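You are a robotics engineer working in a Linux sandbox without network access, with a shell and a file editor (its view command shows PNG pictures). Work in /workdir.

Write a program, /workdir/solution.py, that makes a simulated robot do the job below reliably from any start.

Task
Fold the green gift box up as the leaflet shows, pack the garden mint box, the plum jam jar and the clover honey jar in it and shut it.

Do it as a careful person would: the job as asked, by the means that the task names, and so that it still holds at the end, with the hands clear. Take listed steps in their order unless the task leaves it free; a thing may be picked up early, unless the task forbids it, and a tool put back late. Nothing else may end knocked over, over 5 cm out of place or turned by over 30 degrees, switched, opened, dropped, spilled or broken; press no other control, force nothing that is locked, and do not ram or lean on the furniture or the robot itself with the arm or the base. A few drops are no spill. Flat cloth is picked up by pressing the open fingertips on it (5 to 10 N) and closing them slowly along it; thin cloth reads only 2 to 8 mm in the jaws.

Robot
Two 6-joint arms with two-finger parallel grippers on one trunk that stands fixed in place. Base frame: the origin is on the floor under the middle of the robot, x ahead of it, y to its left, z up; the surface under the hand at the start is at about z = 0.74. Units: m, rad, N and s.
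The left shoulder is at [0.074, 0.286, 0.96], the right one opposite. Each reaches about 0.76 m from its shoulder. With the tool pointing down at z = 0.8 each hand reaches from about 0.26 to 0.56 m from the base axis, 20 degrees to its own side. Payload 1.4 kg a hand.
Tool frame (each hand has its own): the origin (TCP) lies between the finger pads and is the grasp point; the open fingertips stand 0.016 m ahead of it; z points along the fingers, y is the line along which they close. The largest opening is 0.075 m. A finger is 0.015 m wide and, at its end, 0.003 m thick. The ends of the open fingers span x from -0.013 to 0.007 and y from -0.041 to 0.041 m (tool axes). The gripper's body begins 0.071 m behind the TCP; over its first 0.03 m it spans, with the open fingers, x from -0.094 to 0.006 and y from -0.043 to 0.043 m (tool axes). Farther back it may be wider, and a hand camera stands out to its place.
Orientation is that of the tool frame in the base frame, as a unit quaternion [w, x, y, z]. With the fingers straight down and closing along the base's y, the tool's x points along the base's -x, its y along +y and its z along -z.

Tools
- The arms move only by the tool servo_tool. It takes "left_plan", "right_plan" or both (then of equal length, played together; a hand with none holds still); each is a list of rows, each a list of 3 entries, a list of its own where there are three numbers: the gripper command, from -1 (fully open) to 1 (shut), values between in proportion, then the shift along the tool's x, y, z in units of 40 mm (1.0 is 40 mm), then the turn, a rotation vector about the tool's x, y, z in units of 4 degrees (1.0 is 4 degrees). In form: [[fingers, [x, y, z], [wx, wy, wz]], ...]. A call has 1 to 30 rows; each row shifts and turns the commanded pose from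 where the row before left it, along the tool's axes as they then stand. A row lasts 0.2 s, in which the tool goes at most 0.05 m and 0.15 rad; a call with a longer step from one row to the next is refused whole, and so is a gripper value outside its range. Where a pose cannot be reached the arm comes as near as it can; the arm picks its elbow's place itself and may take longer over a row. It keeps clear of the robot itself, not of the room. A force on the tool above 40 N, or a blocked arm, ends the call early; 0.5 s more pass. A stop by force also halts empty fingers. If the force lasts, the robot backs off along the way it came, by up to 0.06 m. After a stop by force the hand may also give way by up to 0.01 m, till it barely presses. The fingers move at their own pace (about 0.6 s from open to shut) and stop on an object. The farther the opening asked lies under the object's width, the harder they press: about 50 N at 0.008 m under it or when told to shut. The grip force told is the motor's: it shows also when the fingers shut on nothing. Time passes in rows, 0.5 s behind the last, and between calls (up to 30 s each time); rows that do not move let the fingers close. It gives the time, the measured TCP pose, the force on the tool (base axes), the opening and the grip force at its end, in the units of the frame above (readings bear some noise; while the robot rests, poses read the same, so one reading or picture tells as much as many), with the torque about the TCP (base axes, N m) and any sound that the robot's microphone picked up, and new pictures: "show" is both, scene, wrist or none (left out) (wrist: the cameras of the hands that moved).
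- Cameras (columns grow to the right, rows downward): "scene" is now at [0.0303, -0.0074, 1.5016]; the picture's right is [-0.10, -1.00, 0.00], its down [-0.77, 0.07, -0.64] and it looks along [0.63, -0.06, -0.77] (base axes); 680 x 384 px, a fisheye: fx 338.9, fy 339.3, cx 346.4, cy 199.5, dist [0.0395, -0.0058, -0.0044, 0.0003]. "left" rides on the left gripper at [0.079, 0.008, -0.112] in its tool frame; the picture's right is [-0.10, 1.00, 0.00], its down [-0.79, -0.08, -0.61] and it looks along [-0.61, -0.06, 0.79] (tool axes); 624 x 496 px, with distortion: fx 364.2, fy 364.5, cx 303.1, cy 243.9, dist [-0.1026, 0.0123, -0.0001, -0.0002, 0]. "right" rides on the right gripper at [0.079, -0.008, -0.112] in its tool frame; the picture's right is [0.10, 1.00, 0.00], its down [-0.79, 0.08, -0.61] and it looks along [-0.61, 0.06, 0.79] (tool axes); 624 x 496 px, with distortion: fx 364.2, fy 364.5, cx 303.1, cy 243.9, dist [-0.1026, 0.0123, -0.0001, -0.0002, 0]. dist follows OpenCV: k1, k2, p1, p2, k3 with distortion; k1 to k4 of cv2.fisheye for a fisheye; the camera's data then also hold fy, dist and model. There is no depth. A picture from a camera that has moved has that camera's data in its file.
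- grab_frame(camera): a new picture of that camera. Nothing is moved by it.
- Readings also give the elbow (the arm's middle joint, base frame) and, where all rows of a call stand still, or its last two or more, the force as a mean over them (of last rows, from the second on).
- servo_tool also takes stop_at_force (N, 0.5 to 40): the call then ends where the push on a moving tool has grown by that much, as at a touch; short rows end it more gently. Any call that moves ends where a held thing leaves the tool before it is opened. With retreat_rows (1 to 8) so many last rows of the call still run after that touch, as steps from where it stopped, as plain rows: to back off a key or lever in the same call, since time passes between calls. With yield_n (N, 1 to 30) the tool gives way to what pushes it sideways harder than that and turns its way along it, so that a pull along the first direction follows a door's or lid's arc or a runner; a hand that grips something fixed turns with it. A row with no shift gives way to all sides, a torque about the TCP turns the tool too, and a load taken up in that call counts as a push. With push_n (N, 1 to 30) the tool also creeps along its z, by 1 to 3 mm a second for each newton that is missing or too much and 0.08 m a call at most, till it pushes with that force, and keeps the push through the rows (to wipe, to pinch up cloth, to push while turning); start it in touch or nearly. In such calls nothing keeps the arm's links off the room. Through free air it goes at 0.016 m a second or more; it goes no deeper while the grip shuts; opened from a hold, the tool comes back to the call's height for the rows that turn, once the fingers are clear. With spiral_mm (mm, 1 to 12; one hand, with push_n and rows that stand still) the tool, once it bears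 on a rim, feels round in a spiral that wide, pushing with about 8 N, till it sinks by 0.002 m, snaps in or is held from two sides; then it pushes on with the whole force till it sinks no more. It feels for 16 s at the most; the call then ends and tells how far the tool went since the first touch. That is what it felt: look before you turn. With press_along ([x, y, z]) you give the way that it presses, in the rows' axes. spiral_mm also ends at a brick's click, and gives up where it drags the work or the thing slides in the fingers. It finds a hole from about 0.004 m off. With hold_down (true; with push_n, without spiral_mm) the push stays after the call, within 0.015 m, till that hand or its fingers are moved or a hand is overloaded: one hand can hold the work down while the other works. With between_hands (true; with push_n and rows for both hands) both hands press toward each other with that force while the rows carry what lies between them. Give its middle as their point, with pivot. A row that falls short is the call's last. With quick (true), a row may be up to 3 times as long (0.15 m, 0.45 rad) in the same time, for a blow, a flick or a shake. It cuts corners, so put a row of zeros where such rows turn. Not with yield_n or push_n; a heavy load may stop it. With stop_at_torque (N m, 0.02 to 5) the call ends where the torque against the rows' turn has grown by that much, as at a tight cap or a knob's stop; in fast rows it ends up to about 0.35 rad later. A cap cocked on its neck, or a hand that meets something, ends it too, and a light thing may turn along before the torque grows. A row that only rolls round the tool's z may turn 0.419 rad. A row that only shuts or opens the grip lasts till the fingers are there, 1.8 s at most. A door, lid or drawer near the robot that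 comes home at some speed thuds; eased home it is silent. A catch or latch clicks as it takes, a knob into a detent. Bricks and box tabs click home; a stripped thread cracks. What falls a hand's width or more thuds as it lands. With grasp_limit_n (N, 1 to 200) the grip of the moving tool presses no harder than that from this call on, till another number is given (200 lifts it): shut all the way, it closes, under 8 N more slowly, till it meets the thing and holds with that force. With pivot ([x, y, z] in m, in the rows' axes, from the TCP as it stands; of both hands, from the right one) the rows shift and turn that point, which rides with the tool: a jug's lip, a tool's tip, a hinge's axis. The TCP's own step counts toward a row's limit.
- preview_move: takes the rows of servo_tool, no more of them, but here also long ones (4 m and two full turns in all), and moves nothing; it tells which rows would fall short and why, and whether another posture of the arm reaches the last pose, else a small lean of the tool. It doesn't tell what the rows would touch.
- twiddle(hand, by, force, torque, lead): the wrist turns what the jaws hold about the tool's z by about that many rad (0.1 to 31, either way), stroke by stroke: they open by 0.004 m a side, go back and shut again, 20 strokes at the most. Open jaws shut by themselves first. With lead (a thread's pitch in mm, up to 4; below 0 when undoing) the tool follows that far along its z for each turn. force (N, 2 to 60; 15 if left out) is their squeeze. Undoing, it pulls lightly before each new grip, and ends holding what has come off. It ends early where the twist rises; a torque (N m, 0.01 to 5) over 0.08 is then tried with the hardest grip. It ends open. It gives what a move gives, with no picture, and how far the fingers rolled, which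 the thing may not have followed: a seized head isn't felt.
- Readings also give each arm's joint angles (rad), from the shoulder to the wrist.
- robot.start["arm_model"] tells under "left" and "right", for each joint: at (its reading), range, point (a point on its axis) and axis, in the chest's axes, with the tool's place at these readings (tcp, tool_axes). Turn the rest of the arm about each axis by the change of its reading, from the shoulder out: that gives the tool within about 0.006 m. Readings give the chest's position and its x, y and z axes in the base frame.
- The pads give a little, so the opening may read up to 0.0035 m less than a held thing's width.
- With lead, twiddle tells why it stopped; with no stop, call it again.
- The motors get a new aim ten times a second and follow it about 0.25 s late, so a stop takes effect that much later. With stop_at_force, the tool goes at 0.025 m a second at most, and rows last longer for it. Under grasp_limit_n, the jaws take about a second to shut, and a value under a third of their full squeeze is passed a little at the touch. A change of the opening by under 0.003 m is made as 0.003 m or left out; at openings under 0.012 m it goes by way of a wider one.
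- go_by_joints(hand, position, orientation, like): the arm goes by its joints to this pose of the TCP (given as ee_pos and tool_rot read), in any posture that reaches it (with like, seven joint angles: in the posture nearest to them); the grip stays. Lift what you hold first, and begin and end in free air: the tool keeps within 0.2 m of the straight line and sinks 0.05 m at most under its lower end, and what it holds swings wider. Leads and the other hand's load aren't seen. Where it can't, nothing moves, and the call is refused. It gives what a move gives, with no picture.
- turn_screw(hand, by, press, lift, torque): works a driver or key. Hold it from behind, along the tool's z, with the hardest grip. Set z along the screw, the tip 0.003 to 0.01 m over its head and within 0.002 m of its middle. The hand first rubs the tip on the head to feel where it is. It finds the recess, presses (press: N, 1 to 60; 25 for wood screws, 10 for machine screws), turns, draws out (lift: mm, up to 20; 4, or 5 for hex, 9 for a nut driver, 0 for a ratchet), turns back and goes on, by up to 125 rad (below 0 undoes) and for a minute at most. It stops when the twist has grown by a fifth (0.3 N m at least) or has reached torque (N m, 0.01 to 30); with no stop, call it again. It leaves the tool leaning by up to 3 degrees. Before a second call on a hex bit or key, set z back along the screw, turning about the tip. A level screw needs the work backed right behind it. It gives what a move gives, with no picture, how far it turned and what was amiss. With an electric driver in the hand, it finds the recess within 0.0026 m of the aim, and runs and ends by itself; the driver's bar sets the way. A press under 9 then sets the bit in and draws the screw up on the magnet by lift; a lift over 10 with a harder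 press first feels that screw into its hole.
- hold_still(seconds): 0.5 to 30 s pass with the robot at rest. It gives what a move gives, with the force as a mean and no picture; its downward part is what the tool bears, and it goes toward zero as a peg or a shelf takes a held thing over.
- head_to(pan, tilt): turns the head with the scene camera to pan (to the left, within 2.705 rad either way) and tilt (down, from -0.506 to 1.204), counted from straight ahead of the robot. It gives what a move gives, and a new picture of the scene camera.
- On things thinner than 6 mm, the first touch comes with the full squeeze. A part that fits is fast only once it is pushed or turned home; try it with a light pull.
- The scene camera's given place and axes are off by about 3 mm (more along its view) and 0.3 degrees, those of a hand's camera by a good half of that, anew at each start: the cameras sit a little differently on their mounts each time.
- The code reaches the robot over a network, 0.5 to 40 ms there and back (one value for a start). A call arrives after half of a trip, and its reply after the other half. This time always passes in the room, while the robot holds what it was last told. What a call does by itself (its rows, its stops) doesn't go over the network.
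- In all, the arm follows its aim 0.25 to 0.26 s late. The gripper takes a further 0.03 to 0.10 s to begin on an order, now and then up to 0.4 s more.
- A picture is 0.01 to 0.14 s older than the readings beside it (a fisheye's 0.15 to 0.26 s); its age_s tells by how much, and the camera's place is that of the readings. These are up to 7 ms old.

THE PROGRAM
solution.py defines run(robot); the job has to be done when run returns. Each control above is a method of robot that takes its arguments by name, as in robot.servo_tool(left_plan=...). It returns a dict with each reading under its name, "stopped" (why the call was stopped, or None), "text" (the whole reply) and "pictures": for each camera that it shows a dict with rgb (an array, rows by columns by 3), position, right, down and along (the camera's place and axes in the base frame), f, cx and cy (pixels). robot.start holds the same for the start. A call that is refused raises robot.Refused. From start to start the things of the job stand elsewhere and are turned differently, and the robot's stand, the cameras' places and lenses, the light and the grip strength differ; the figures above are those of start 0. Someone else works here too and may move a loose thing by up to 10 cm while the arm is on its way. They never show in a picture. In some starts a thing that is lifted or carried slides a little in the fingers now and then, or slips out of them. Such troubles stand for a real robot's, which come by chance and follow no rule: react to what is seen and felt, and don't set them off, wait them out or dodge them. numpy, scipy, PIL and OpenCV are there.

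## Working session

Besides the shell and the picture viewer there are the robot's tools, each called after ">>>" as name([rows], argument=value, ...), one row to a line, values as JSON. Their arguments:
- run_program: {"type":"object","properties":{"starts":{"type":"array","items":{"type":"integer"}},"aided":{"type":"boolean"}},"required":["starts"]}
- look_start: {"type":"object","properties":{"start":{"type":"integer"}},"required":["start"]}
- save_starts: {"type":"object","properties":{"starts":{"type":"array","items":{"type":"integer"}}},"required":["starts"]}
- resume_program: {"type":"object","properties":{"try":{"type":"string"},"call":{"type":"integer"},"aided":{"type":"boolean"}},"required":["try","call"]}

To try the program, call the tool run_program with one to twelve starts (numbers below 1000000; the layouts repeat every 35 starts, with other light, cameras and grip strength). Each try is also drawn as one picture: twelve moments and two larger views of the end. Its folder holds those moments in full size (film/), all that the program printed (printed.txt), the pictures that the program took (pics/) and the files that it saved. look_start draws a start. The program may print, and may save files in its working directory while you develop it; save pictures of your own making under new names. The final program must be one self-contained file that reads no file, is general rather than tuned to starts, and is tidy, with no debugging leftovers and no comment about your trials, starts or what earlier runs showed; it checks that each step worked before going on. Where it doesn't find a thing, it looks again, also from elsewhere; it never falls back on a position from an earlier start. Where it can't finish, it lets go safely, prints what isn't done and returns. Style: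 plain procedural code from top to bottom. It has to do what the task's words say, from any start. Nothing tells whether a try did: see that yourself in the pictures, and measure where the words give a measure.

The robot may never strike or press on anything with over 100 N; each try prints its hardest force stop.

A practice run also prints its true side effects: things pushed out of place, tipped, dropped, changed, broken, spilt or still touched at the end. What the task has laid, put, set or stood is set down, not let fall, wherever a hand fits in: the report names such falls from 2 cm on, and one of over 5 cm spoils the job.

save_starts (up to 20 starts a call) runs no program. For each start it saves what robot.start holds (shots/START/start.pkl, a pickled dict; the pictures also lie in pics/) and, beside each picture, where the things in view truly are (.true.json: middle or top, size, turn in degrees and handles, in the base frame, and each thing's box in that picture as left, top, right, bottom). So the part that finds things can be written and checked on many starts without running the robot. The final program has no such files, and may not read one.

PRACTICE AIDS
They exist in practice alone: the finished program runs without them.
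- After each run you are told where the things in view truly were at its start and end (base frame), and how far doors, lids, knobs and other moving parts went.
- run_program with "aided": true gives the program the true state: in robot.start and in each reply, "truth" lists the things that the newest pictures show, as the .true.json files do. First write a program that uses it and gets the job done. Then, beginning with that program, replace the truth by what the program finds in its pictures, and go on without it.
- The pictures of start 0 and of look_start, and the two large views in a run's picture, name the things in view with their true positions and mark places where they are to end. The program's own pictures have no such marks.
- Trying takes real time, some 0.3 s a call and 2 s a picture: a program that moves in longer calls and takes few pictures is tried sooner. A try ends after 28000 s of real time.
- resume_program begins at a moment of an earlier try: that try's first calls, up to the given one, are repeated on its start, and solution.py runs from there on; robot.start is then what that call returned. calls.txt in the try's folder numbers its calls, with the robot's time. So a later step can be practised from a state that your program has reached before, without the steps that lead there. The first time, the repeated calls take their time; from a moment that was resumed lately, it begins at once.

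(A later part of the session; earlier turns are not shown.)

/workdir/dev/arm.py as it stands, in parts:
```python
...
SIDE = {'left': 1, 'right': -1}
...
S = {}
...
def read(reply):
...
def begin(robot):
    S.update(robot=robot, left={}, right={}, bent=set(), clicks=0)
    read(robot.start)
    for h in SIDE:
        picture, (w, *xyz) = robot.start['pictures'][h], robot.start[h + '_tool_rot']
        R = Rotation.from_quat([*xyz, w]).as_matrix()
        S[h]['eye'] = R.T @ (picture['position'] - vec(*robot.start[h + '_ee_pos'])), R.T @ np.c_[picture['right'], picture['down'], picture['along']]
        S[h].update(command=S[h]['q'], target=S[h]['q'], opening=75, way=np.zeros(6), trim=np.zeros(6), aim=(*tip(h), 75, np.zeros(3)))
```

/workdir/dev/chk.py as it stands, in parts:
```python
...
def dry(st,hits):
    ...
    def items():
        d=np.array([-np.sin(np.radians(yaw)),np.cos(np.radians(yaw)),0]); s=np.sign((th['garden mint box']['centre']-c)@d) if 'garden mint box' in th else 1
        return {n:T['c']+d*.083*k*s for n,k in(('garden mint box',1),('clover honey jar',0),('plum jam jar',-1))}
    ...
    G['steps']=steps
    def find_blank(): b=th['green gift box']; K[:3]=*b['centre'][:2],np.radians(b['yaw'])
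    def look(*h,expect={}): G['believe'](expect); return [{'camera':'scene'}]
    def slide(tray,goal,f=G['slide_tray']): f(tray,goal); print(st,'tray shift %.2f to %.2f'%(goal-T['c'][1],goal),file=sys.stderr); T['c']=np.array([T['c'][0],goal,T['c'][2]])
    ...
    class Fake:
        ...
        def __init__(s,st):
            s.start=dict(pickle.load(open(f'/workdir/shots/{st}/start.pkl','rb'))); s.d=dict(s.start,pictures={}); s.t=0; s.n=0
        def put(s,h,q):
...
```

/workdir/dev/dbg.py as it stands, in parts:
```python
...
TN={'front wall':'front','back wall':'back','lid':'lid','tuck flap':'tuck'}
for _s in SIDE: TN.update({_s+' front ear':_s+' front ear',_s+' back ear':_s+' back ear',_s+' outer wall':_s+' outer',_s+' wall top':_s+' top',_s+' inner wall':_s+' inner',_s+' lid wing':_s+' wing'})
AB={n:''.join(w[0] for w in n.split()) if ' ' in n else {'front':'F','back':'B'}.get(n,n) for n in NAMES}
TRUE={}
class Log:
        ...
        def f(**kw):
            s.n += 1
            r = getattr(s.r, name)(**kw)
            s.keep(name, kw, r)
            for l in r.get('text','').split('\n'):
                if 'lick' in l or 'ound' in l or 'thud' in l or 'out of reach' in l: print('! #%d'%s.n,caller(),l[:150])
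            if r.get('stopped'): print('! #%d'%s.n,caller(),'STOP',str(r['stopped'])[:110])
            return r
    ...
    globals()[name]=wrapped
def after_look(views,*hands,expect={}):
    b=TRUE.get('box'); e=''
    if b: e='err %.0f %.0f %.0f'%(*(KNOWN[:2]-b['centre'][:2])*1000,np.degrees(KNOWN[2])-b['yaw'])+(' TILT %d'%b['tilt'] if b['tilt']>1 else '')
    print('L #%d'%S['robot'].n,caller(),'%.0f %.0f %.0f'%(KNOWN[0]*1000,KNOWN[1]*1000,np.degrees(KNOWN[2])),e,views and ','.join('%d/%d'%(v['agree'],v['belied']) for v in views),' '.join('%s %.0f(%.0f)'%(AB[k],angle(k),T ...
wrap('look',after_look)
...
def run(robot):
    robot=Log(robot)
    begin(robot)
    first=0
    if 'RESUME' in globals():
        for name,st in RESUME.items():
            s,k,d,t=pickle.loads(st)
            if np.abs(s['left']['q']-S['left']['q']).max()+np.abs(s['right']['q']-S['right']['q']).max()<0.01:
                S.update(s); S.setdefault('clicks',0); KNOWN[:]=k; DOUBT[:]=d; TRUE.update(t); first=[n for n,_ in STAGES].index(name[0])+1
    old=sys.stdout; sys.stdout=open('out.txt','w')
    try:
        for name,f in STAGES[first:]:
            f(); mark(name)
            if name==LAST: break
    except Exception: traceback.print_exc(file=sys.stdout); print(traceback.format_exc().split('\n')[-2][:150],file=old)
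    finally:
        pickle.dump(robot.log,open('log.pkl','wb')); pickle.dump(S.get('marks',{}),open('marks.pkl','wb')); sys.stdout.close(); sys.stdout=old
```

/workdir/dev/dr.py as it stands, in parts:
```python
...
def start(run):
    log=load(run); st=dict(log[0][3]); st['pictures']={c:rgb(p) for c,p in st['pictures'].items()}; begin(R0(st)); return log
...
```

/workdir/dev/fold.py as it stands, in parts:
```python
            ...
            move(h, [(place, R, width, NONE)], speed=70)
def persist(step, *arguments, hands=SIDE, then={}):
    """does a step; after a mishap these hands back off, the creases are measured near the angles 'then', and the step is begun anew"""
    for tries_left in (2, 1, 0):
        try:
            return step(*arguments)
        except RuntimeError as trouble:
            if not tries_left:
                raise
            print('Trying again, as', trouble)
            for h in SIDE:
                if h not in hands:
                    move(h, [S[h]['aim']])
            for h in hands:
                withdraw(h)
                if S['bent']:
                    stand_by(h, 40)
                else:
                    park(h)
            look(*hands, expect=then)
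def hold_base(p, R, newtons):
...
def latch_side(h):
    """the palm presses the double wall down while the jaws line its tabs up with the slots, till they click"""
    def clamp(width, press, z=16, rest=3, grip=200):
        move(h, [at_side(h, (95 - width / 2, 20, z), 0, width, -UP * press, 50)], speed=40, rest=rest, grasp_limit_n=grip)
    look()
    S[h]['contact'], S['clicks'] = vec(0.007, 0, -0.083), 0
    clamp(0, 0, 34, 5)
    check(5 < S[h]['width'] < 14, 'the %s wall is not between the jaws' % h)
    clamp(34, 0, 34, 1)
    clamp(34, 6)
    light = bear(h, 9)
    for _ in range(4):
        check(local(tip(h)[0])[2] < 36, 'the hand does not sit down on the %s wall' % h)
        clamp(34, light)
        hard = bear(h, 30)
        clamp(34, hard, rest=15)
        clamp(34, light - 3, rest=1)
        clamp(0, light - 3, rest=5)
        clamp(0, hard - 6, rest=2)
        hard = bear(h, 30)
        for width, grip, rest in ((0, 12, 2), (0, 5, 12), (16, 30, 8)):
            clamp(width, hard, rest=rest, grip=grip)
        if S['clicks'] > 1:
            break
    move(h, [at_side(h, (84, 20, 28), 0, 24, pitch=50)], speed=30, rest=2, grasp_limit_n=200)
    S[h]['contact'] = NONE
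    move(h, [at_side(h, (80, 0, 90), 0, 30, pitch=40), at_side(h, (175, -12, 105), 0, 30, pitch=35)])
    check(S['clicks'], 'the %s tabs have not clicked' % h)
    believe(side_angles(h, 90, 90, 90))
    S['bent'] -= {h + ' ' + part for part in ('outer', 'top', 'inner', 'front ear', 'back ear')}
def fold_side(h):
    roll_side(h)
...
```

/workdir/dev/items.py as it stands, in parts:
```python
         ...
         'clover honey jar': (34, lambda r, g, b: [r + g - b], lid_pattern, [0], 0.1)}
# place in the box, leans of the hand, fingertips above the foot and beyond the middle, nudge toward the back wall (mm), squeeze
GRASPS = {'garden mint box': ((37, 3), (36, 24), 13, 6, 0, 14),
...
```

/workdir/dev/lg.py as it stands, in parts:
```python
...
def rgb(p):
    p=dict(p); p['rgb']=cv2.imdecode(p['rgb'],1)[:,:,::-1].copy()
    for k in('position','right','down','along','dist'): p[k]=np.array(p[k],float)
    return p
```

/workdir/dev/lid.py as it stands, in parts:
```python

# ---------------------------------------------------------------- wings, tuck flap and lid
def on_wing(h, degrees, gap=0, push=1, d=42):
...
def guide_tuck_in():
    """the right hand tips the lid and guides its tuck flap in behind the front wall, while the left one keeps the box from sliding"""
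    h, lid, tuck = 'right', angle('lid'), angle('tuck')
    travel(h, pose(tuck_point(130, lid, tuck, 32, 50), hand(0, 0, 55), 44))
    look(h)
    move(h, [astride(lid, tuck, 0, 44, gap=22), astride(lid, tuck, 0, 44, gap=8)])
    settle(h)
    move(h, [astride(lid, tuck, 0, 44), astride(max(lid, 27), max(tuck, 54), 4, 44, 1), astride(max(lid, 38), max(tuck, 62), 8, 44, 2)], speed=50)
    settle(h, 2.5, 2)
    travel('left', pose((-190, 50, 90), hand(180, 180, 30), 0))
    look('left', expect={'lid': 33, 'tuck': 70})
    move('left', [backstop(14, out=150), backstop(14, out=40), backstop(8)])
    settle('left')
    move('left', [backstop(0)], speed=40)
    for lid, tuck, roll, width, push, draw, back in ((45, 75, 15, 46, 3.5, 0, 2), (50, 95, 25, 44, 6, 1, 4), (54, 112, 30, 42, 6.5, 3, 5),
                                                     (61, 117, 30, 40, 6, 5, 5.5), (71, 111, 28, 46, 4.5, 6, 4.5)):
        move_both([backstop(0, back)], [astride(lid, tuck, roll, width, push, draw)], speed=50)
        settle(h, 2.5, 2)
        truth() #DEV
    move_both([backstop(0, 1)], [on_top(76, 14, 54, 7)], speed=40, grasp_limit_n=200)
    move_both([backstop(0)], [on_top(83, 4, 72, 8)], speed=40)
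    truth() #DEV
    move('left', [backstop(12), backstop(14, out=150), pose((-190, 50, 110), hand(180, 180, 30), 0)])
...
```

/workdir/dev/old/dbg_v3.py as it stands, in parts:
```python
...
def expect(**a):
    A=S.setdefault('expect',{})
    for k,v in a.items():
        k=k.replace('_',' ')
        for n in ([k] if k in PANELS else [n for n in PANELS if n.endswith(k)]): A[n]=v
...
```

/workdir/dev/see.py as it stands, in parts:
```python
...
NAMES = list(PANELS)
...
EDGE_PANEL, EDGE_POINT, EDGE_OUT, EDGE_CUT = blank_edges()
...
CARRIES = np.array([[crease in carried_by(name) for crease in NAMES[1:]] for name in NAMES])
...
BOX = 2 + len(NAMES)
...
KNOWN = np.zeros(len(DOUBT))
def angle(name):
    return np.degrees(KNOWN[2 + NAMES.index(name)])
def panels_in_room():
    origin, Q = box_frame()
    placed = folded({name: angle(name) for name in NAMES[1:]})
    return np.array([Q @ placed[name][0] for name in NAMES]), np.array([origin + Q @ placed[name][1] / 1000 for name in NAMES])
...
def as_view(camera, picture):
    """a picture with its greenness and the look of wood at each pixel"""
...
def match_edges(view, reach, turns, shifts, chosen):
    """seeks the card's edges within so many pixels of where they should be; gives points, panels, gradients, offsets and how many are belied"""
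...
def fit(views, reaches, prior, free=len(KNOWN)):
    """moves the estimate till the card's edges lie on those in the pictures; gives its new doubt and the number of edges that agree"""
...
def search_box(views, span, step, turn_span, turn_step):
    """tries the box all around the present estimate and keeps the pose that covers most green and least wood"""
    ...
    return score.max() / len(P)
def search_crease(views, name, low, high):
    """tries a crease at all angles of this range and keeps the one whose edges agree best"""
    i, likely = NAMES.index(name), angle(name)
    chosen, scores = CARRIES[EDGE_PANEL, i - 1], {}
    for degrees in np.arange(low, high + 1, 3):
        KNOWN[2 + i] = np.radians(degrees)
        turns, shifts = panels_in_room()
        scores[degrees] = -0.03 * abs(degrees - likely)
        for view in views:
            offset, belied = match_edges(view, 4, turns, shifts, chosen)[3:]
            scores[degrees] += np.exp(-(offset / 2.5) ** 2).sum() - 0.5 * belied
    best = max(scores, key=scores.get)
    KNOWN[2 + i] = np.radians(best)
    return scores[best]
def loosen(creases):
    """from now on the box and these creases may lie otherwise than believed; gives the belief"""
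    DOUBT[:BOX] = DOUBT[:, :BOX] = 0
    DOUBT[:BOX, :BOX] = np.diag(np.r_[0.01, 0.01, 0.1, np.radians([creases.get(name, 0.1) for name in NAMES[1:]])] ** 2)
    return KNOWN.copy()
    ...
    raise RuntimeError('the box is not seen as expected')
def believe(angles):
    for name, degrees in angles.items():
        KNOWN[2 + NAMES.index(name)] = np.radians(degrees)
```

```bash
cd /workdir/dev && cat > pin2.py <<'E'
import sys,re,glob,numpy as np
D={}
for pat in sys.argv[1:]:
  for run in sorted(glob.glob('/workdir/runs/'+pat+'*')):
    cur=None; rec=None
    for l in open(run+'/out.txt').read().split('\n'):
        l=re.sub(r'\[ +','[',re.sub(r' +',' ',l)).replace('. ',' ').replace('.]',']').replace(' ]',']')
        m=re.match(r'L #(\d+) pinch:\d+ .* err (\S+) (\S+) \S+ .* (\w+) (-?\d+)\((-?\d+)\) \|',l)
        if m:
            if rec and 'w' in rec and m[4]==cur: rec['to']=int(m[6]); D.setdefault(cur,[]).append(rec)
            cur=m[4]; rec={'from':int(m[6]),'st':run[14:]}; continue
        m=re.match(r' m #\d+ pinch:(\d+) (bear \d+ |settled )?\w .* err \[(.*)\] F \[(\S+) (\S+) (\S+)\] w (\S+)',l)
        if m and rec is not None:
            o={'ri':(1,0),'li':(-1,0),'lw':(-1,0),'rbe':(1,0),'lbe':(-1,0),'F':(0,-1)}[cur]; e=np.array(m[3].split(),float); e=(round(e[:2]@o),round(e[2]))
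            if m[2]=='settled ': rec['settled']=e
            elif m[2]: rec['bear']=e; rec['ff']=int(m[2][5:])
            elif 'settled' in rec and 'touch' not in rec: rec['touch']=e; rec['Ft']=int(m[6])
            elif 'bear' in rec and 'w' not in rec: rec['w']=round(float(m[7]))
for k,v in D.items():
    v=[r for r in v if r['from']<5 and 'settled' in r]
    print(k,' '.join('%d/%d,%d(F%d)/%d ff%d w%d>%d;'%(r['settled'][0],*r['touch'],r['Ft'],r['bear'][0],r['ff'],r['w'],r['to']) for r in v[:16]))
E
python3 pin2.py 078
```

```text
ri 0/-1,0(F9)/-2 ff24 w62>24; 0/-1,1(F11)/-1 ff25 w62>23; -1/-2,1(F9)/-1 ff26 w68>21; -1/1,0(F9)/1 ff25 w64>24; -2/-4,2(F9)/-5 ff24 w63>26; 1/0,3(F10)/-1 ff24 w64>25; -1/-2,-1(F8)/-2 ff25 w67>26; 1/1,0(F8)/-1 ff25 w63>28;
li 0/-1,1(F9)/0 ff25 w64>27; 0/0,2(F12)/2 ff26 w60>26; 1/0,1(F9)/-1 ff29 w60>25; 0/0,2(F9)/0 ff25 w58>26; 0/-1,2(F10)/0 ff24 w63>26; -1/0,3(F9)/0 ff25 w64>26; 0/0,1(F9)/1 ff24 w63>26; 0/0,2(F9)/0 ff26 w62>20;
lw -2/0,-1(F7)/3 ff21 w56>19; 0/1,1(F11)/3 ff22 w56>19; 3/0,-1(F8)/1 ff23 w55>19; 0/-2,1(F10)/-1 ff23 w57>10; 0/-1,0(F8)/0 ff21 w52>17; 0/-1,2(F9)/0 ff23 w60>25; 0/-2,0(F9)/-1 ff20 w58>18; -1/0,0(F8)/1 ff20 w57>19;
rbe 1/-2,-1(F10)/-3 ff23 w59>22; 2/0,0(F9)/0 ff25 w58>26; -1/1,0(F10)/0 ff25 w62>27; 1/1,0(F10)/1 ff23 w58>11; 1/0,2(F10)/0 ff24 w58>28; 3/3,1(F9)/2 ff23 w58>27; 1/-2,-1(F8)/-1 ff25 w60>23; 0/0,-1(F11)/-2 ff23 w61>22;
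lbe 2/1,0(F9)/3 ff22 w57>22; 0/1,1(F10)/3 ff23 w54>12; 0/-2,0(F10)/-1 ff23 w56>11; 1/1,1(F10)/0 ff21 w55>28; 0/2,1(F10)/3 ff23 w56>22; 1/-1,2(F11)/0 ff22 w57>27; 1/1,0(F9)/1 ff23 w59>21; 0/0,0(F10)/1 ff24 w58>26;
F -1/9,1(F11)/9 ff18 w56>0; -4/10,1(F6)/10 ff22 w56>0; -1/6,1(F10)/6 ff22 w60>1; 7/9,1(F14)/9 ff19 w56>2; -2/8,1(F12)/7 ff20 w60>20; 6/6,1(F18)/7 ff15 w58>24; 0/5,0(F14)/6 ff23 w63>18; 1/5,1(F13)/7 ff18 w59>0; 1/8,1(F17)/9 ff12 w56>0; -1/5,1(F21)/5 ff4 w53>0; 1/6,1(F15)/6 ff14 w58>20; 0/2,2(F15)/2 ff18 w63>0; 4/7,2(F16)/6 ff15 w56>0; 1/8,1(F16)/8 ff18 w56>0; 2/4,2(F18)/5 ff16 w59>0; 0/4,2(F13)/5 ff20 w60>0;
```

```bash
cd /workdir/dev && cat > lk <<'E'
#!/bin/sh
# lk RUN n0 n1 [regex]: log lines between two calls
awk -v a=$2 -v b=$3 'match($0,/#[0-9]+/){n=substr($0,RSTART+1,RLENGTH-1)+0} n>=a&&n<=b' /workdir/runs/$1/out.txt | grep -E "${4:-^L|^!|^Try|^  T|^item}" | sed -E 's/  */ /g; s/\[ /[/g; s/ \]/]/g; s/\. / /g; s/\.\]/]/g; s/array//g' | cut -c1-${W:-170}
E
chmod +x lk; ./lk 078_start15 429 999; echo; ./lk 078_start17 640 999; echo; ./lk 078_start24 464 760
```

```text
! #429 raise_front:14 STOP stopped in row 7 (left hand): the force on the tool passed its limit at 45 N (the readings are from after the 
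Trying again, as a move was cut short
L #450 persist:18 379 165 -91 err -2 0 0 167/12,98/65,143/9 F 79(79) | ri=22 rfe=-7 F=79 rbe=87 lfe=-7 lbe=86 li=24 lw=19
L #454 pinch:13 381 166 -91 err -0 1 0 150/8,32/51 F 77(79) | ri=22 rfe=-7 F=79 rbe=87 lfe=-7 lbe=86 li=24 lw=19
L #459 hold_base:3 378 167 -91 err -3 2 0 145/13,107/26 | ri=22 rfe=-7 F=79 rbe=87 lfe=-7 lbe=86 li=24 lw=19
L #469 raise_front:9 378 167 -91 err -3 2 0 None | ri=22 rfe=-7 F=79 rbe=87 lfe=-7 lbe=86 li=24 lw=19
Trying again, as the box is not seen as expected
L #486 persist:18 378 163 -91 err -2 1 0 156/4,123/26,141/14 F 79(79) | ri=22 rfe=-7 F=79 rbe=87 lfe=-7 lbe=86 li=24 lw=19
L #490 pinch:13 378 163 -91 err -2 1 0 None F 79(79) | ri=22 rfe=-7 F=79 rbe=87 lfe=-7 lbe=86 li=24 lw=19

L #640 fold_back_and_right:9 358 161 -68 err 2 5 1 294/2,114/9 B 94(90) lid -4(12) lw -0(6) | rfe=90 F=89 ro=90 rt=89 ri=90 rbe=90 lfe=83 B=90 li=23 lbe=87 lw=6 lid=12
L #644 grip_side:2 358 162 -68 err 2 6 1 237/0,85/4 | rfe=90 F=88 ro=90 rt=89 ri=90 rbe=90 lfe=83 B=90 li=23 lbe=87 lw=6
L #657 carry:3 357 162 -68 err 2 5 1 232/1 | rfe=90 F=88 ro=90 rt=89 ri=92 rbe=90 lfe=83 B=90 li=23 lbe=87 lw=6
L #662 carry:3 407 171 -87 err 3 5 1 195/4 | rfe=90 F=88 ro=90 rt=89 ri=92 rbe=90 lfe=83 B=90 li=23 lbe=87 lw=6
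L #666 roll_side:10 406 169 -87 err 2 3 1 207/5,55/2 | rfe=90 F=88 ro=90 rt=89 ri=92 rbe=90 lfe=83 B=90 li=23 lbe=87 lw=6
L #676 roll_side:25 422 158 -94 err 3 5 0 159/5 lo 16(22) lt 15(12) li 83(109) | rfe=90 F=88 ro=90 rt=89 ri=91 rbe=90 lfe=84 B=90 lo=22 lt=12 li=109 lbe=87 lw=10
L #680 latch_side:4 423 159 -94 err 4 6 0 116/15 | rfe=90 F=88 ro=90 rt=89 ri=91 rbe=90 lfe=79 B=89 lo=17 li=66 lbe=104 lw=10
! #681 clamp:1 STOP stopped in row 2 (left hand): the force on the tool passed its limit at 40 N (the readings are from after the 
Trying again, as a move was cut short
L #695 persist:18 424 153 -94 err 2 1 1 140/28,72/51 lo 97(9) lt 18(1) li 91(66) | rfe=90 F=88 ro=90 rt=90 ri=91 rbe=90 lfe=62 B=88 lo=9 li=66 lbe=104 lw=10
L #698 roll_side:17 424 153 -94 err 2 1 -0 None | rfe=90 F=88 ro=90 rt=90 ri=91 rbe=90 lfe=66 B=88 lo=11 li=66 lbe=87 lw=10
Trying again, as the box is not seen as expected
L #709 persist:18 425 156 -94 err 4 4 -0 145/61,62/20 lo 38(11) lt 17(1) li 52(66) | rfe=90 F=88 ro=90 rt=90 ri=91 rbe=90 lfe=66 B=88 lo=11 li=66 lbe=87 lw=10
L #712 roll_side:17 425 156 -94 err 4 4 -0 None | rfe=90 F=88 ro=90 rt=90 ri=91 rbe=90 lfe=66 B=88 lo=11 li=66 lbe=87 lw=10
Trying again, as the box is not seen as expected
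L #732 persist:18 420 159 -93 err 2 5 0 212/77,63/23,83/8 lo 40(11) lt 16(1) li 75(66) | rfe=90 F=88 ro=90 rt=88 ri=91 rbe=90 lfe=66 B=88 lo=11 li=66 lbe=87 lw=10
L #736 grip_side:2 420 159 -93 err 2 5 0 None | rfe=90 F=88 ro=90 rt=88 ri=91 rbe=90 lfe=66 B=88 lo=11 li=66 lbe=87 lw=10
Trying again, as the box is not seen as expected
L #757 persist:18 420 159 -93 err 2 5 0 211/78,66/23,102/8 lo 41(11) lt 16(1) li 68(66) | rfe=90 F=88 ro=90 rt=88 ri=91 rbe=90 lfe=66 B=88 lo=11 li=66 lbe=87 lw=10
L #761 grip_side:2 420 159 -93 err 2 5 0 None | rfe=90 F=88 ro=90 rt=88 ri=91 rbe=90 lfe=66 B=88 lo=11 li=66 lbe=87 lw=10

! #464 raise_front:14 STOP stopped in row 7 (left hand): the force on the tool passed its limit at 44 N (the readings are from after the 
Trying again, as a move was cut short
L #485 persist:18 367 156 -97 err 7 2 -0 238/2,114/64,157/16 F 81(31) | F=31 rfe=-10 rbe=88 ri=25 lfe=-10 li=25 lbe=87 lw=25
L #489 pinch:13 368 156 -97 err 8 2 -0 164/4,35/68 F 80(81) | F=81 rfe=-10 rbe=88 ri=25 lfe=-10 li=25 lbe=87 lw=25
L #494 hold_base:3 366 159 -97 err 6 5 -0 197/1,126/24 | F=81 rfe=-10 rbe=88 ri=25 lfe=-10 li=25 lbe=87 lw=25
L #504 raise_front:9 367 157 -97 err 6 0 -0 95/24,47/26 | F=81 rfe=-10 rbe=88 ri=25 lfe=-10 li=25 lbe=87 lw=25
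L #521 raise_front:19 369 158 -97 err 7 1 -0 173/1,91/0 F 93(94) lfe -32(-37) rfe -37(-37) | F=94 rfe=-37 rbe=88 ri=25 lfe=-37 li=25 lbe=87 lw=25
L #527 grip_front:4 370 159 -97 err 8 1 -0 268/0,112/10 | F=94 rfe=-37 rbe=88 ri=25 lfe=-37 li=25 lbe=87 lw=25
L #534 carry:3 372 160 -98 err 9 3 -1 248/7 | F=93 rfe=-37 rbe=88 ri=25 lfe=-37 li=25 lbe=87 lw=25
L #538 carry:3 375 172 -82 err 9 3 0 269/3 | F=93 rfe=-37 rbe=88 ri=25 lfe=-37 li=25 lbe=87 lw=25
L #549 fold_front_ear:17 373 178 -83 err 8 6 0 243/15,220/16 rfe -1(141) | F=94 rfe=141 rbe=88 ri=25 lfe=-37 li=25 lbe=87 lw=25
L #558 fold_front_ear:17 373 178 -83 err 8 6 0 237/17,222/15 rfe -2(140) | F=94 rfe=140 rbe=88 ri=25 lfe=-37 li=25 lbe=87 lw=25
L #567 fold_front_ear:17 372 177 -84 err 8 6 -1 242/14,220/15 rfe -2(141) | F=94 rfe=141 rbe=88 ri=25 lfe=-37 li=25 lbe=87 lw=25
Trying again, as the right front ear does not stay in
L #582 persist:18 373 175 -82 err 8 3 -0 311/0,156/0,176/5 rfe 91(92) | F=94 rfe=92 rbe=87 ri=25 lfe=-37 li=25 lbe=87 lw=25
L #585 grip_front:4 373 174 -82 err 8 2 -0 283/2,110/4 | F=92 rfe=92 rbe=87 ri=25 lfe=-37 li=25 lbe=87 lw=25
L #590 carry:3 378 176 -83 err 9 4 -1 280/6 | F=92 rfe=91 rbe=87 ri=25 lfe=-37 li=25 lbe=87 lw=25
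L #599 fold_front_ear:17 377 178 -83 err 8 5 -1 256/6,221/4 rfe 88(92) | F=92 rfe=92 rbe=87 ri=25 lfe=-37 li=25 lbe=87 lw=24
L #607 grip_front:4 377 177 -82 err 8 4 -0 227/4,117/1 | F=92 rfe=92 rbe=87 ri=25 lfe=-37 li=25 lbe=87 lw=24
L #614 carry:3 380 175 -82 err 9 3 0 253/0 | F=92 rfe=90 rbe=87 ri=25 lfe=-37 li=25 lbe=87 lw=24
L #619 carry:3 374 165 -90 err 9 2 -0 252/0 | F=92 rfe=90 rbe=87 ri=25 lfe=-37 li=25 lbe=87 lw=24
L #631 fold_front_ear:17 374 164 -90 err 9 1 -0 245/0,222/4 lfe 85(84) | F=92 rfe=90 rbe=87 ri=25 lfe=84 li=25 lbe=87 lw=24
L #633 carry:3 374 166 -90 err 9 3 -0 249/0 | F=92 rfe=90 rbe=87 ri=25 lfe=84 li=25 lbe=87 lw=24
L #638 carry:3 372 168 -73 err 9 3 0 232/2 | F=92 rfe=90 rbe=87 ri=25 lfe=84 li=25 lbe=87 lw=24
L #645 hold_base:3 370 169 -73 err 7 4 -0 244/0,105/1 | F=92 rfe=90 rbe=87 ri=25 lfe=84 li=25 lbe=87 lw=24
L #654 grip_wing:3 375 172 -73 err 9 3 -0 265/1,63/0 lw 25(24) | F=92 rfe=90 rbe=87 ri=25 lfe=84 li=25 lbe=87 lw=24
L #671 raise_back:13 380 171 -76 err 10 3 0 252/1 B 78(74) lw 4(11) | F=92 rfe=90 B=74 rbe=87 ri=25 lfe=84 lid=5 li=25 lbe=87 lw=11
L #678 raise_back:18 384 170 -80 err 9 3 -0 250/2 B 80(78) lid -0(1) lw -1(5) | F=92 rfe=90 B=78 rbe=87 ri=25 lfe=84 li=25 lbe=87 lw=5
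L #685 roll_side:10 376 165 -81 err 9 3 0 287/1,58/7 | F=92 rfe=90 B=70 rbe=87 ri=25 lfe=84 lid=6 li=25 lbe=87 lw=2
L #693 roll_side:25 372 166 -82 err 10 3 0 239/7 ro 78(75) rt -6(11) ri 16(97) | ro=75 F=92 rfe=90 rt=11 B=70 rbe=114 ri=97 lfe=84 lid=5 li=25 lbe=87 lw=3
L #698 roll_side:31 365 156 -78 err 10 4 0 183/9 B 82(85) lid 21(15) | ro=76 F=92 rfe=90 rt=10 B=85 rbe=88 ri=109 lfe=84 lid=15 li=25 lbe=87 lw=-3
Trying again, as the right inner wall does not go down
L #711 persist:18 365 156 -78 err -32 86 -20 TILT 24 None ro 50(89) rt 5(6) ri 70(134) | ro=89 F=91 rfe=90 rt=6 B=85 rbe=89 ri=134 lo=15 lfe=84 li=25 lbe=87 lw=-28
Trying again, as the box is not seen as expected
L #724 persist:18 339 29 -40 err 7 4 0 264/5,48/32,144/8 B 45(44) lid -0(1) lw 1(-1) ro 48(50) rt 32(4) ri 56(80) | ro=50 F=91 rfe=90 rt=4 B=44 rbe=87 ri=80 lo=15 lfe=84 
L #727 grip_front:4 334 29 -42 err 6 3 -0 217/1,41/3 | ro=51 F=91 rfe=90 rt=4 B=44 rbe=87 ri=80 lo=15 lfe=83 li=25 lbe=87
L #734 carry:3 335 27 -42 err 9 3 0 221/4 | ro=43 F=90 rfe=90 rt=4 B=44 rbe=87 ri=80 lfe=83 li=25 lbe=87
L #739 carry:3 378 168 -73 err 9 3 0 222/22 | ro=43 F=91 rfe=90 rt=4 B=42 rbe=87 ri=80 lfe=83 li=25 lbe=87
L #745 hold_base:3 377 168 -73 err 8 3 0 253/20,49/2 | ro=43 F=91 rfe=90 rt=4 B=42 rbe=87 ri=80 lfe=83 li=25 lbe=87
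L #755 grip_wing:3 382 173 -73 err 10 3 0 230/25,45/10 lw -1(-1) | ro=43 F=91 rfe=90 rt=4 B=42 rbe=87 ri=85 lfe=83 li=25 lbe=87
```

```bash
cd /workdir/dev && for a in "078_start17 666 680" "078_start24 685 702" "078_start30 560 660"; do set -- $a; echo $1; W=125 ./lk $1 $2 $3 'roll_side|brace' | sed 's/^ m //' | head -22; done; N=3 SZ=420 python3 dr.py 078_start17 665 666 676 078_start24 684 693 698
```

```text
078_start17
L #666 roll_side:10 406 169 -87 err 2 3 1 207/5,55/2 | rfe=90 F=88 ro=90 rt=89 ri=92 rbe=90 lfe=83 B=90 li=23 lbe=87 lw=6
#667 roll_side:11 l [-235.3 18.9 5.8] err [5 -7 -4] F [-1 -1 4] w 0.0 45.7
#670 roll_side:12 settled l [-241.2 27.4 10.6] err [-0 1 1] F [-2 2 -0] w 0.0 45.2
#672 brace:3 r [90.4 -7.7 34.1] err [-4 -5 -1] F [5 -4 18] w 8.9 36.5
#673 roll_side:23 l [-166.6 20.7 66.8] err [13 -5 1] F [-4 3 -1] w 0.0 44.4
#675 roll_side:24 l [-87.8 31.8 70.9] err [-7 7 1] F [-1 0 2] w 60.6 0.2
L #676 roll_side:25 422 158 -94 err 3 5 0 159/5 lo 16(22) lt 15(12) li 83(109) | rfe=90 F=88 ro=90 rt=89 ri=91 rbe=90 lfe=84 
#678 brace:3 r [92.9 -8.2 33.7] err [9 2 -2] F [2 -2 21] w 9.1 38.2
#679 roll_side:32 l [-72.7 17.7 29.8] err [9 -7 -7] F [-0 1 3] w 30.6 0.1
078_start24
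L #685 roll_side:10 376 165 -81 err 9 3 0 287/1,58/7 | F=92 rfe=90 B=70 rbe=87 ri=25 lfe=84 lid=6 li=25 lbe=87 lw=2
#686 roll_side:11 r [244.8 11.3 1.6] err [3 -15 -8] F [5 -4 9] w 0.0 42.0
#689 roll_side:12 settled r [243.4 23.8 7.7] err [2 -2 -2] F [1 -0 -2] w 0.0 41.9
#690 roll_side:23 r [175.2 14.5 58] err [-5 -12 -8] F [3 -1 -2] w 0.0 41.9
#692 roll_side:24 r [82 19.7 58.3] err [1 -5 -11] F [3 -2 4] w 60.2 1.0
L #693 roll_side:25 372 166 -82 err 10 3 0 239/7 ro 78(75) rt -6(11) ri 16(97) | ro=75 F=92 rfe=90 rt=11 B=70 rbe=114 ri=97 l
#694 roll_side:29 l [-77 34.8 127.7] err [-6 0 1] F [-2 5 5] w 2.4 32.5
#697 roll_side:30 settled l [-73.8 36.1 127.1] err [-2 1 0] F [-5 1 8] w 2.6 33.0
L #698 roll_side:31 365 156 -78 err 10 4 0 183/9 B 82(85) lid 21(15) | ro=76 F=92 rfe=90 rt=10 B=85 rbe=88 ri=109 lfe=84 lid=
#700 roll_side:32 r [84.2 14.5 21.7] err [3 -10 -15] F [3 -2 4] w 32.4 9.2
078_start30
#561 brace:3 r [96.6 -13.8 27.3] err [1 -5 -8] F [-1 0 19] w 9.0 35.7
#563 roll_side:32 l [-82.2 19.7 32.1] err [-1 -5 -5] F [-1 1 3] w 31.8 1.3
```

View /workdir/dev/t.jpg

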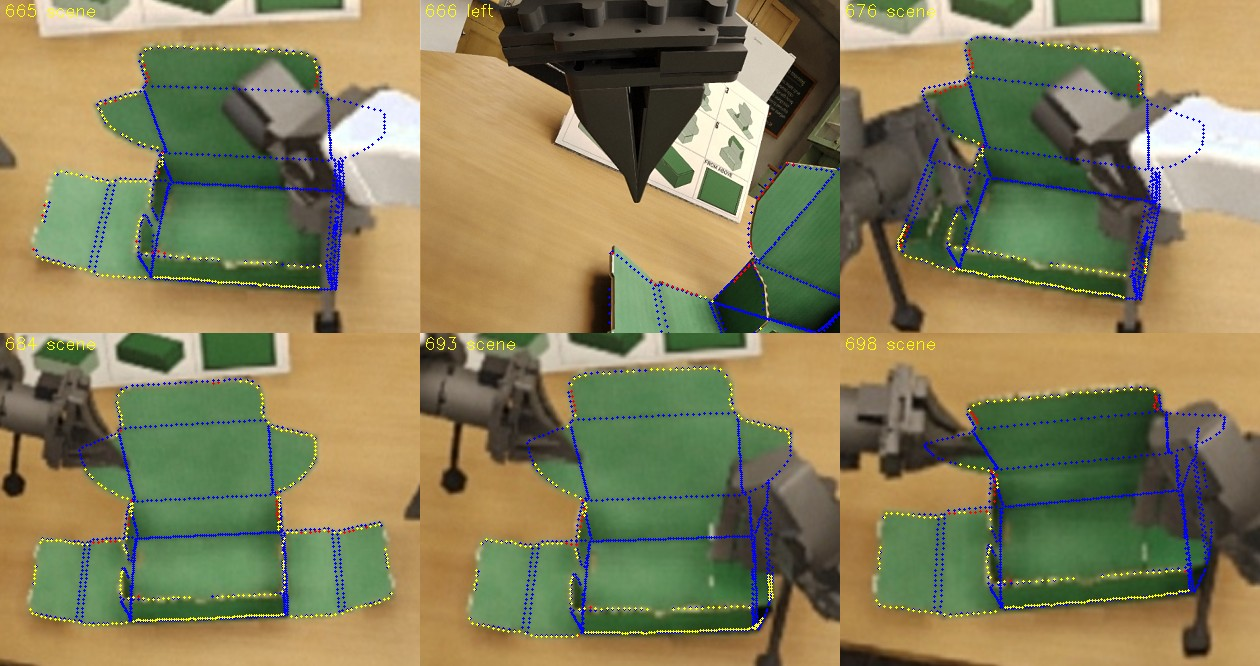

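```bash
cd /workdir/dev
cat > sub.py <<'E'
def sub(f,a,b,n=1):
    s=open(f).read(); assert s.count(a)>=1,(f,a); open(f,'w').write(s.replace(a,b) if n==0 else s.replace(a,b,n))
def between(f,a,b,new):
    s=open(f).read(); i=s.index(a); j=s.index(b,i+1) if b else len(s); open(f,'w').write(s[:i]+new+s[j:])
E
python3 - <<'E'
from sub import *
import re
between('see.py','def search_crease','def loosen','''def search_crease(views, name, low, high, alone=False):
    """tries a crease at all angles of this range and keeps the one whose edges agree best, be it those of its panel alone"""
    i, likely = NAMES.index(name), angle(name)
    chosen, scores = EDGE_PANEL == i if alone else CARRIES[EDGE_PANEL, i - 1], {}
    for degrees in np.arange(low, high + 1, 3):
        KNOWN[2 + i] = np.radians(degrees)
        turns, shifts = panels_in_room()
        scores[degrees] = -(0.06 if alone else 0.03) * abs(degrees - likely)
        for view in views:
            offset, belied = match_edges(view, 4, turns, shifts, chosen)[3:]
            scores[degrees] += np.exp(-(offset / 2.5) ** 2).sum() - 0.5 * belied
    KNOWN[2 + i] = np.radians(max(scores, key=scores.get))
''')
between('see.py','def look(','def believe','''def look(*hands, expect={}, anew=False):
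    """finds the box and measures the creases in expect near the angles given there; anew, or if that fails, all creases afresh"""
    views = [snap(camera) for camera in ('scene', *hands)]
    narrow = {name: (min(angle(name), likely) - 12, max(angle(name), likely) + 24) for name, likely in expect.items()}
    wide = {name: (-45 if 'ear' in name else -12, 120) for name in NAMES[1:] if name not in S['locked'] and 'top' not in name}
    believe(expect)
    belief = KNOWN.copy()
    for area in ((0.02, 0.005, 9, 3), (0.13, 0.013, 48, 6)):
        for ranges in (narrow, wide)[anew:]:
            KNOWN[:] = belief
            loosen({name: 20 if name in ranges else 2 for name in S['bent'] | set(ranges)})
            search_box(views, *area)
            prior = np.r_[KNOWN[:3], belief[3:]]
            for alone in (True, True) if ranges is wide else (False,):
                fit(views, (12, 8, 5, 3), prior, BOX)
                for name in ranges:
                    search_crease(views, name, *ranges[name], alone)
                    prior[2 + NAMES.index(name)] = KNOWN[2 + NAMES.index(name)]
            agree = fit(views, (4, 3, 2, 2), prior, BOX)[1]
            if agree > 40 + 2 * sum(view['belied'] for view in views):
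                S['bent'] |= {name for name in ranges if name in expect or abs(angle(name)) > 6}
                return views
    KNOWN[:] = belief
    raise RuntimeError('the box is not seen as expected')
''')
sub('arm.py',"bent=set(), clicks=0","bent=set(), locked=set(), clicks=0")
sub('tq.py',"bent=set(),","bent=set(),locked=set(),")
sub('fold.py',"""    S['bent'] -= {h + ' ' + part for part in ('outer', 'top', 'inner', 'front ear', 'back ear')}
""","""    S['locked'] |= {h + ' ' + part for part in ('outer', 'top', 'inner', 'front ear', 'back ear')}
    S['bent'] -= S['locked']
""")
sub('fold.py',"hands=SIDE, then={}):","hands=SIDE):")
sub('fold.py',"the creases are measured near the angles 'then', and","the box is measured afresh, and")
sub('fold.py',"look(*hands, expect=then)","look(*hands, anew=True)")
for f in('fold.py','lid.py'):
    s=open(f).read(); s=re.sub(r", then=(\{.*\}|side_angles\(.*?\))\)$",")",s,flags=re.M); open(f,'w').write(s)
sub('dbg.py',"def after_look(views,*hands,expect={}):","def after_look(views,*hands,expect={},anew=False):\n    if anew: expect=[k for k in NAMES[1:] if abs(angle(k)-TRUE.get(k,angle(k)))>5]")
sub('dbg.py',"S.setdefault('clicks',0);","S.setdefault('clicks',0); S.setdefault('locked',set());")
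sub('chk.py',"def look(*h,expect={}):","def look(*h,expect={},anew=0):")
E
grep -n "persist(" fold.py lid.py items.py table.py | cut -c1-150
cat > t10.py <<'E'
# t10.py RUN n... : the wide look on logged pictures (n = last picture call of the look)
import sys,time
args=sys.argv[1:]; __name__='m'; exec(open('dr.py').read())
TN={'front wall':'front','back wall':'back','lid':'lid','tuck flap':'tuck'}
for _s in SIDE: TN.update({_s+' front ear':_s+' front ear',_s+' back ear':_s+' back ear',_s+' outer wall':_s+' outer',_s+' wall top':_s+' top',_s+' inner wall':_s+' inner',_s+' lid wing':_s+' wing'})
for a in args:
    if '_' in a: log=start(a); run=a; continue
    n=int(a); m=n
    while log[m][2].get('camera')!='scene': m-=1
    T={}
    for e in log[:n+1]:
        if e[3]['pictures']:
          for t in e[3].get('truth',[]):
            k=t['name'].replace('green gift box','').strip()
            if k in TN: T[TN[k]]=t['now']
            elif not k: box=t
    KNOWN[:]=log[m][3]['known']; pics={e[2]['camera']:rgb(e[3]['pictures'][e[2]['camera']]) for e in log[m:n+1]}
    snap=lambda c:as_view(c,pics[c])
    S['locked']={h+' '+p for h in SIDE if angle(h+' top')>80 for p in('outer','top','inner','front ear','back ear')}; S['bent']={k for k in NAMES[1:] if abs(angle(k))>3}-S['locked']
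    t0=time.time()
    try: v=look(*list(pics)[1:],anew=True); r=','.join('%d/%d'%(x['agree'],x['belied']) for x in v)
    except RuntimeError: r='FAIL'
    print(run[4:],n,'%.0fs'%(time.time()-t0),r,((KNOWN[:2]-box['centre'][:2])*1000).round(),round(np.degrees(KNOWN[2])-box['yaw']),' '.join('%s %.0f(%.0f)'%(k,angle(k),T[k]) for k in T if abs(angle(k)-T[k])>5))
E
python3 t10.py 078_start15 450 486 490 078_start17 695 709 732 757 078_start24 485 582 711 724 078_start5 442
```

```text
fold.py:26:def persist(step, *arguments, hands=SIDE):
fold.py:139:        persist(pinch, name, at, -90, tilt, wanted, hands=['left'])
fold.py:142:        persist(fold_back_ear, side, hands=['left'])
fold.py:227:    persist(raise_front)
fold.py:230:        persist(fold_front_ear, h)
fold.py:385:    persist(fold_side, 'right', hands=['right'])
fold.py:393:        persist(fold_side, 'left', hands=['left'])
fold.py:398:    persist(fold_back_and_right)
fold.py:400:    persist(fold_left)
lid.py:35:        persist(fold_wing, h)
lid.py:112:    persist(fold_tuck, hands=['right'])
lid.py:113:    persist(shut_lid)
lid.py:118:        persist(put_tray_back, hands=['right'])
items.py:124:        persist(pack, name, hands=['right'])
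table.py:207:    persist(clear_the_way, [*np.linspace(KNOWN[:3], workplace(-68), 6), workplace(-50)], hands=['right'])
table.py:208:    persist(drag_blank, workplace(-68))
start15 450 4s 154/5,79/65,146/0 [-1.  1.] 0 
start15 486 4s 147/2,141/7,155/12 [-2.  1.] 0 
start15 490 5s FAIL [-2.  1.] 0 right front ear 0(-7) left front ear 0(-7)
start17 695 2s 138/55,97/14 [3. 3.] 1 left outer 35(9) left top 20(1) left inner 115(66) left back ear 93(104) lid -6(-1)
start17 709 2s 178/1,99/8 [3. 2.] 1 left top 18(1) left inner 49(66)
start17 732 3s 247/13,91/7,90/8 [1. 5.] 0 left top 18(1) left inner 55(66)
start17 757 3s 246/16,87/8,98/8 [1. 5.] 0 left top 16(1) left inner 56(66)
start24 485 4s 213/0,121/39,166/6 [7. 3.] 0 front 81(31)
start24 582 4s 308/1,135/2,186/4 [8. 3.] 0 
start24 711 5s FAIL [-32.  86.] -20 right top 20(6) left outer -0(15) lid 21(-1) left inner 20(25) left wing -1(-28)
start24 724 7s FAIL [ 33. 131.] -38 back 82(44) right inner 70(80) left outer -0(15) lid 21(1) left inner 20(25)Traceback (most recent call last):
  File "/workdir/dev/t10.py", line 17, in <module>
    KNOWN[:]=log[m][3]['known']; pics={e[2]['camera']:rgb(e[3]['pictures'][e[2]['camera']]) for e in log[m:n+1]}
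                                       ~~~~^^^^^^^^^^
KeyError: 'camera'
```

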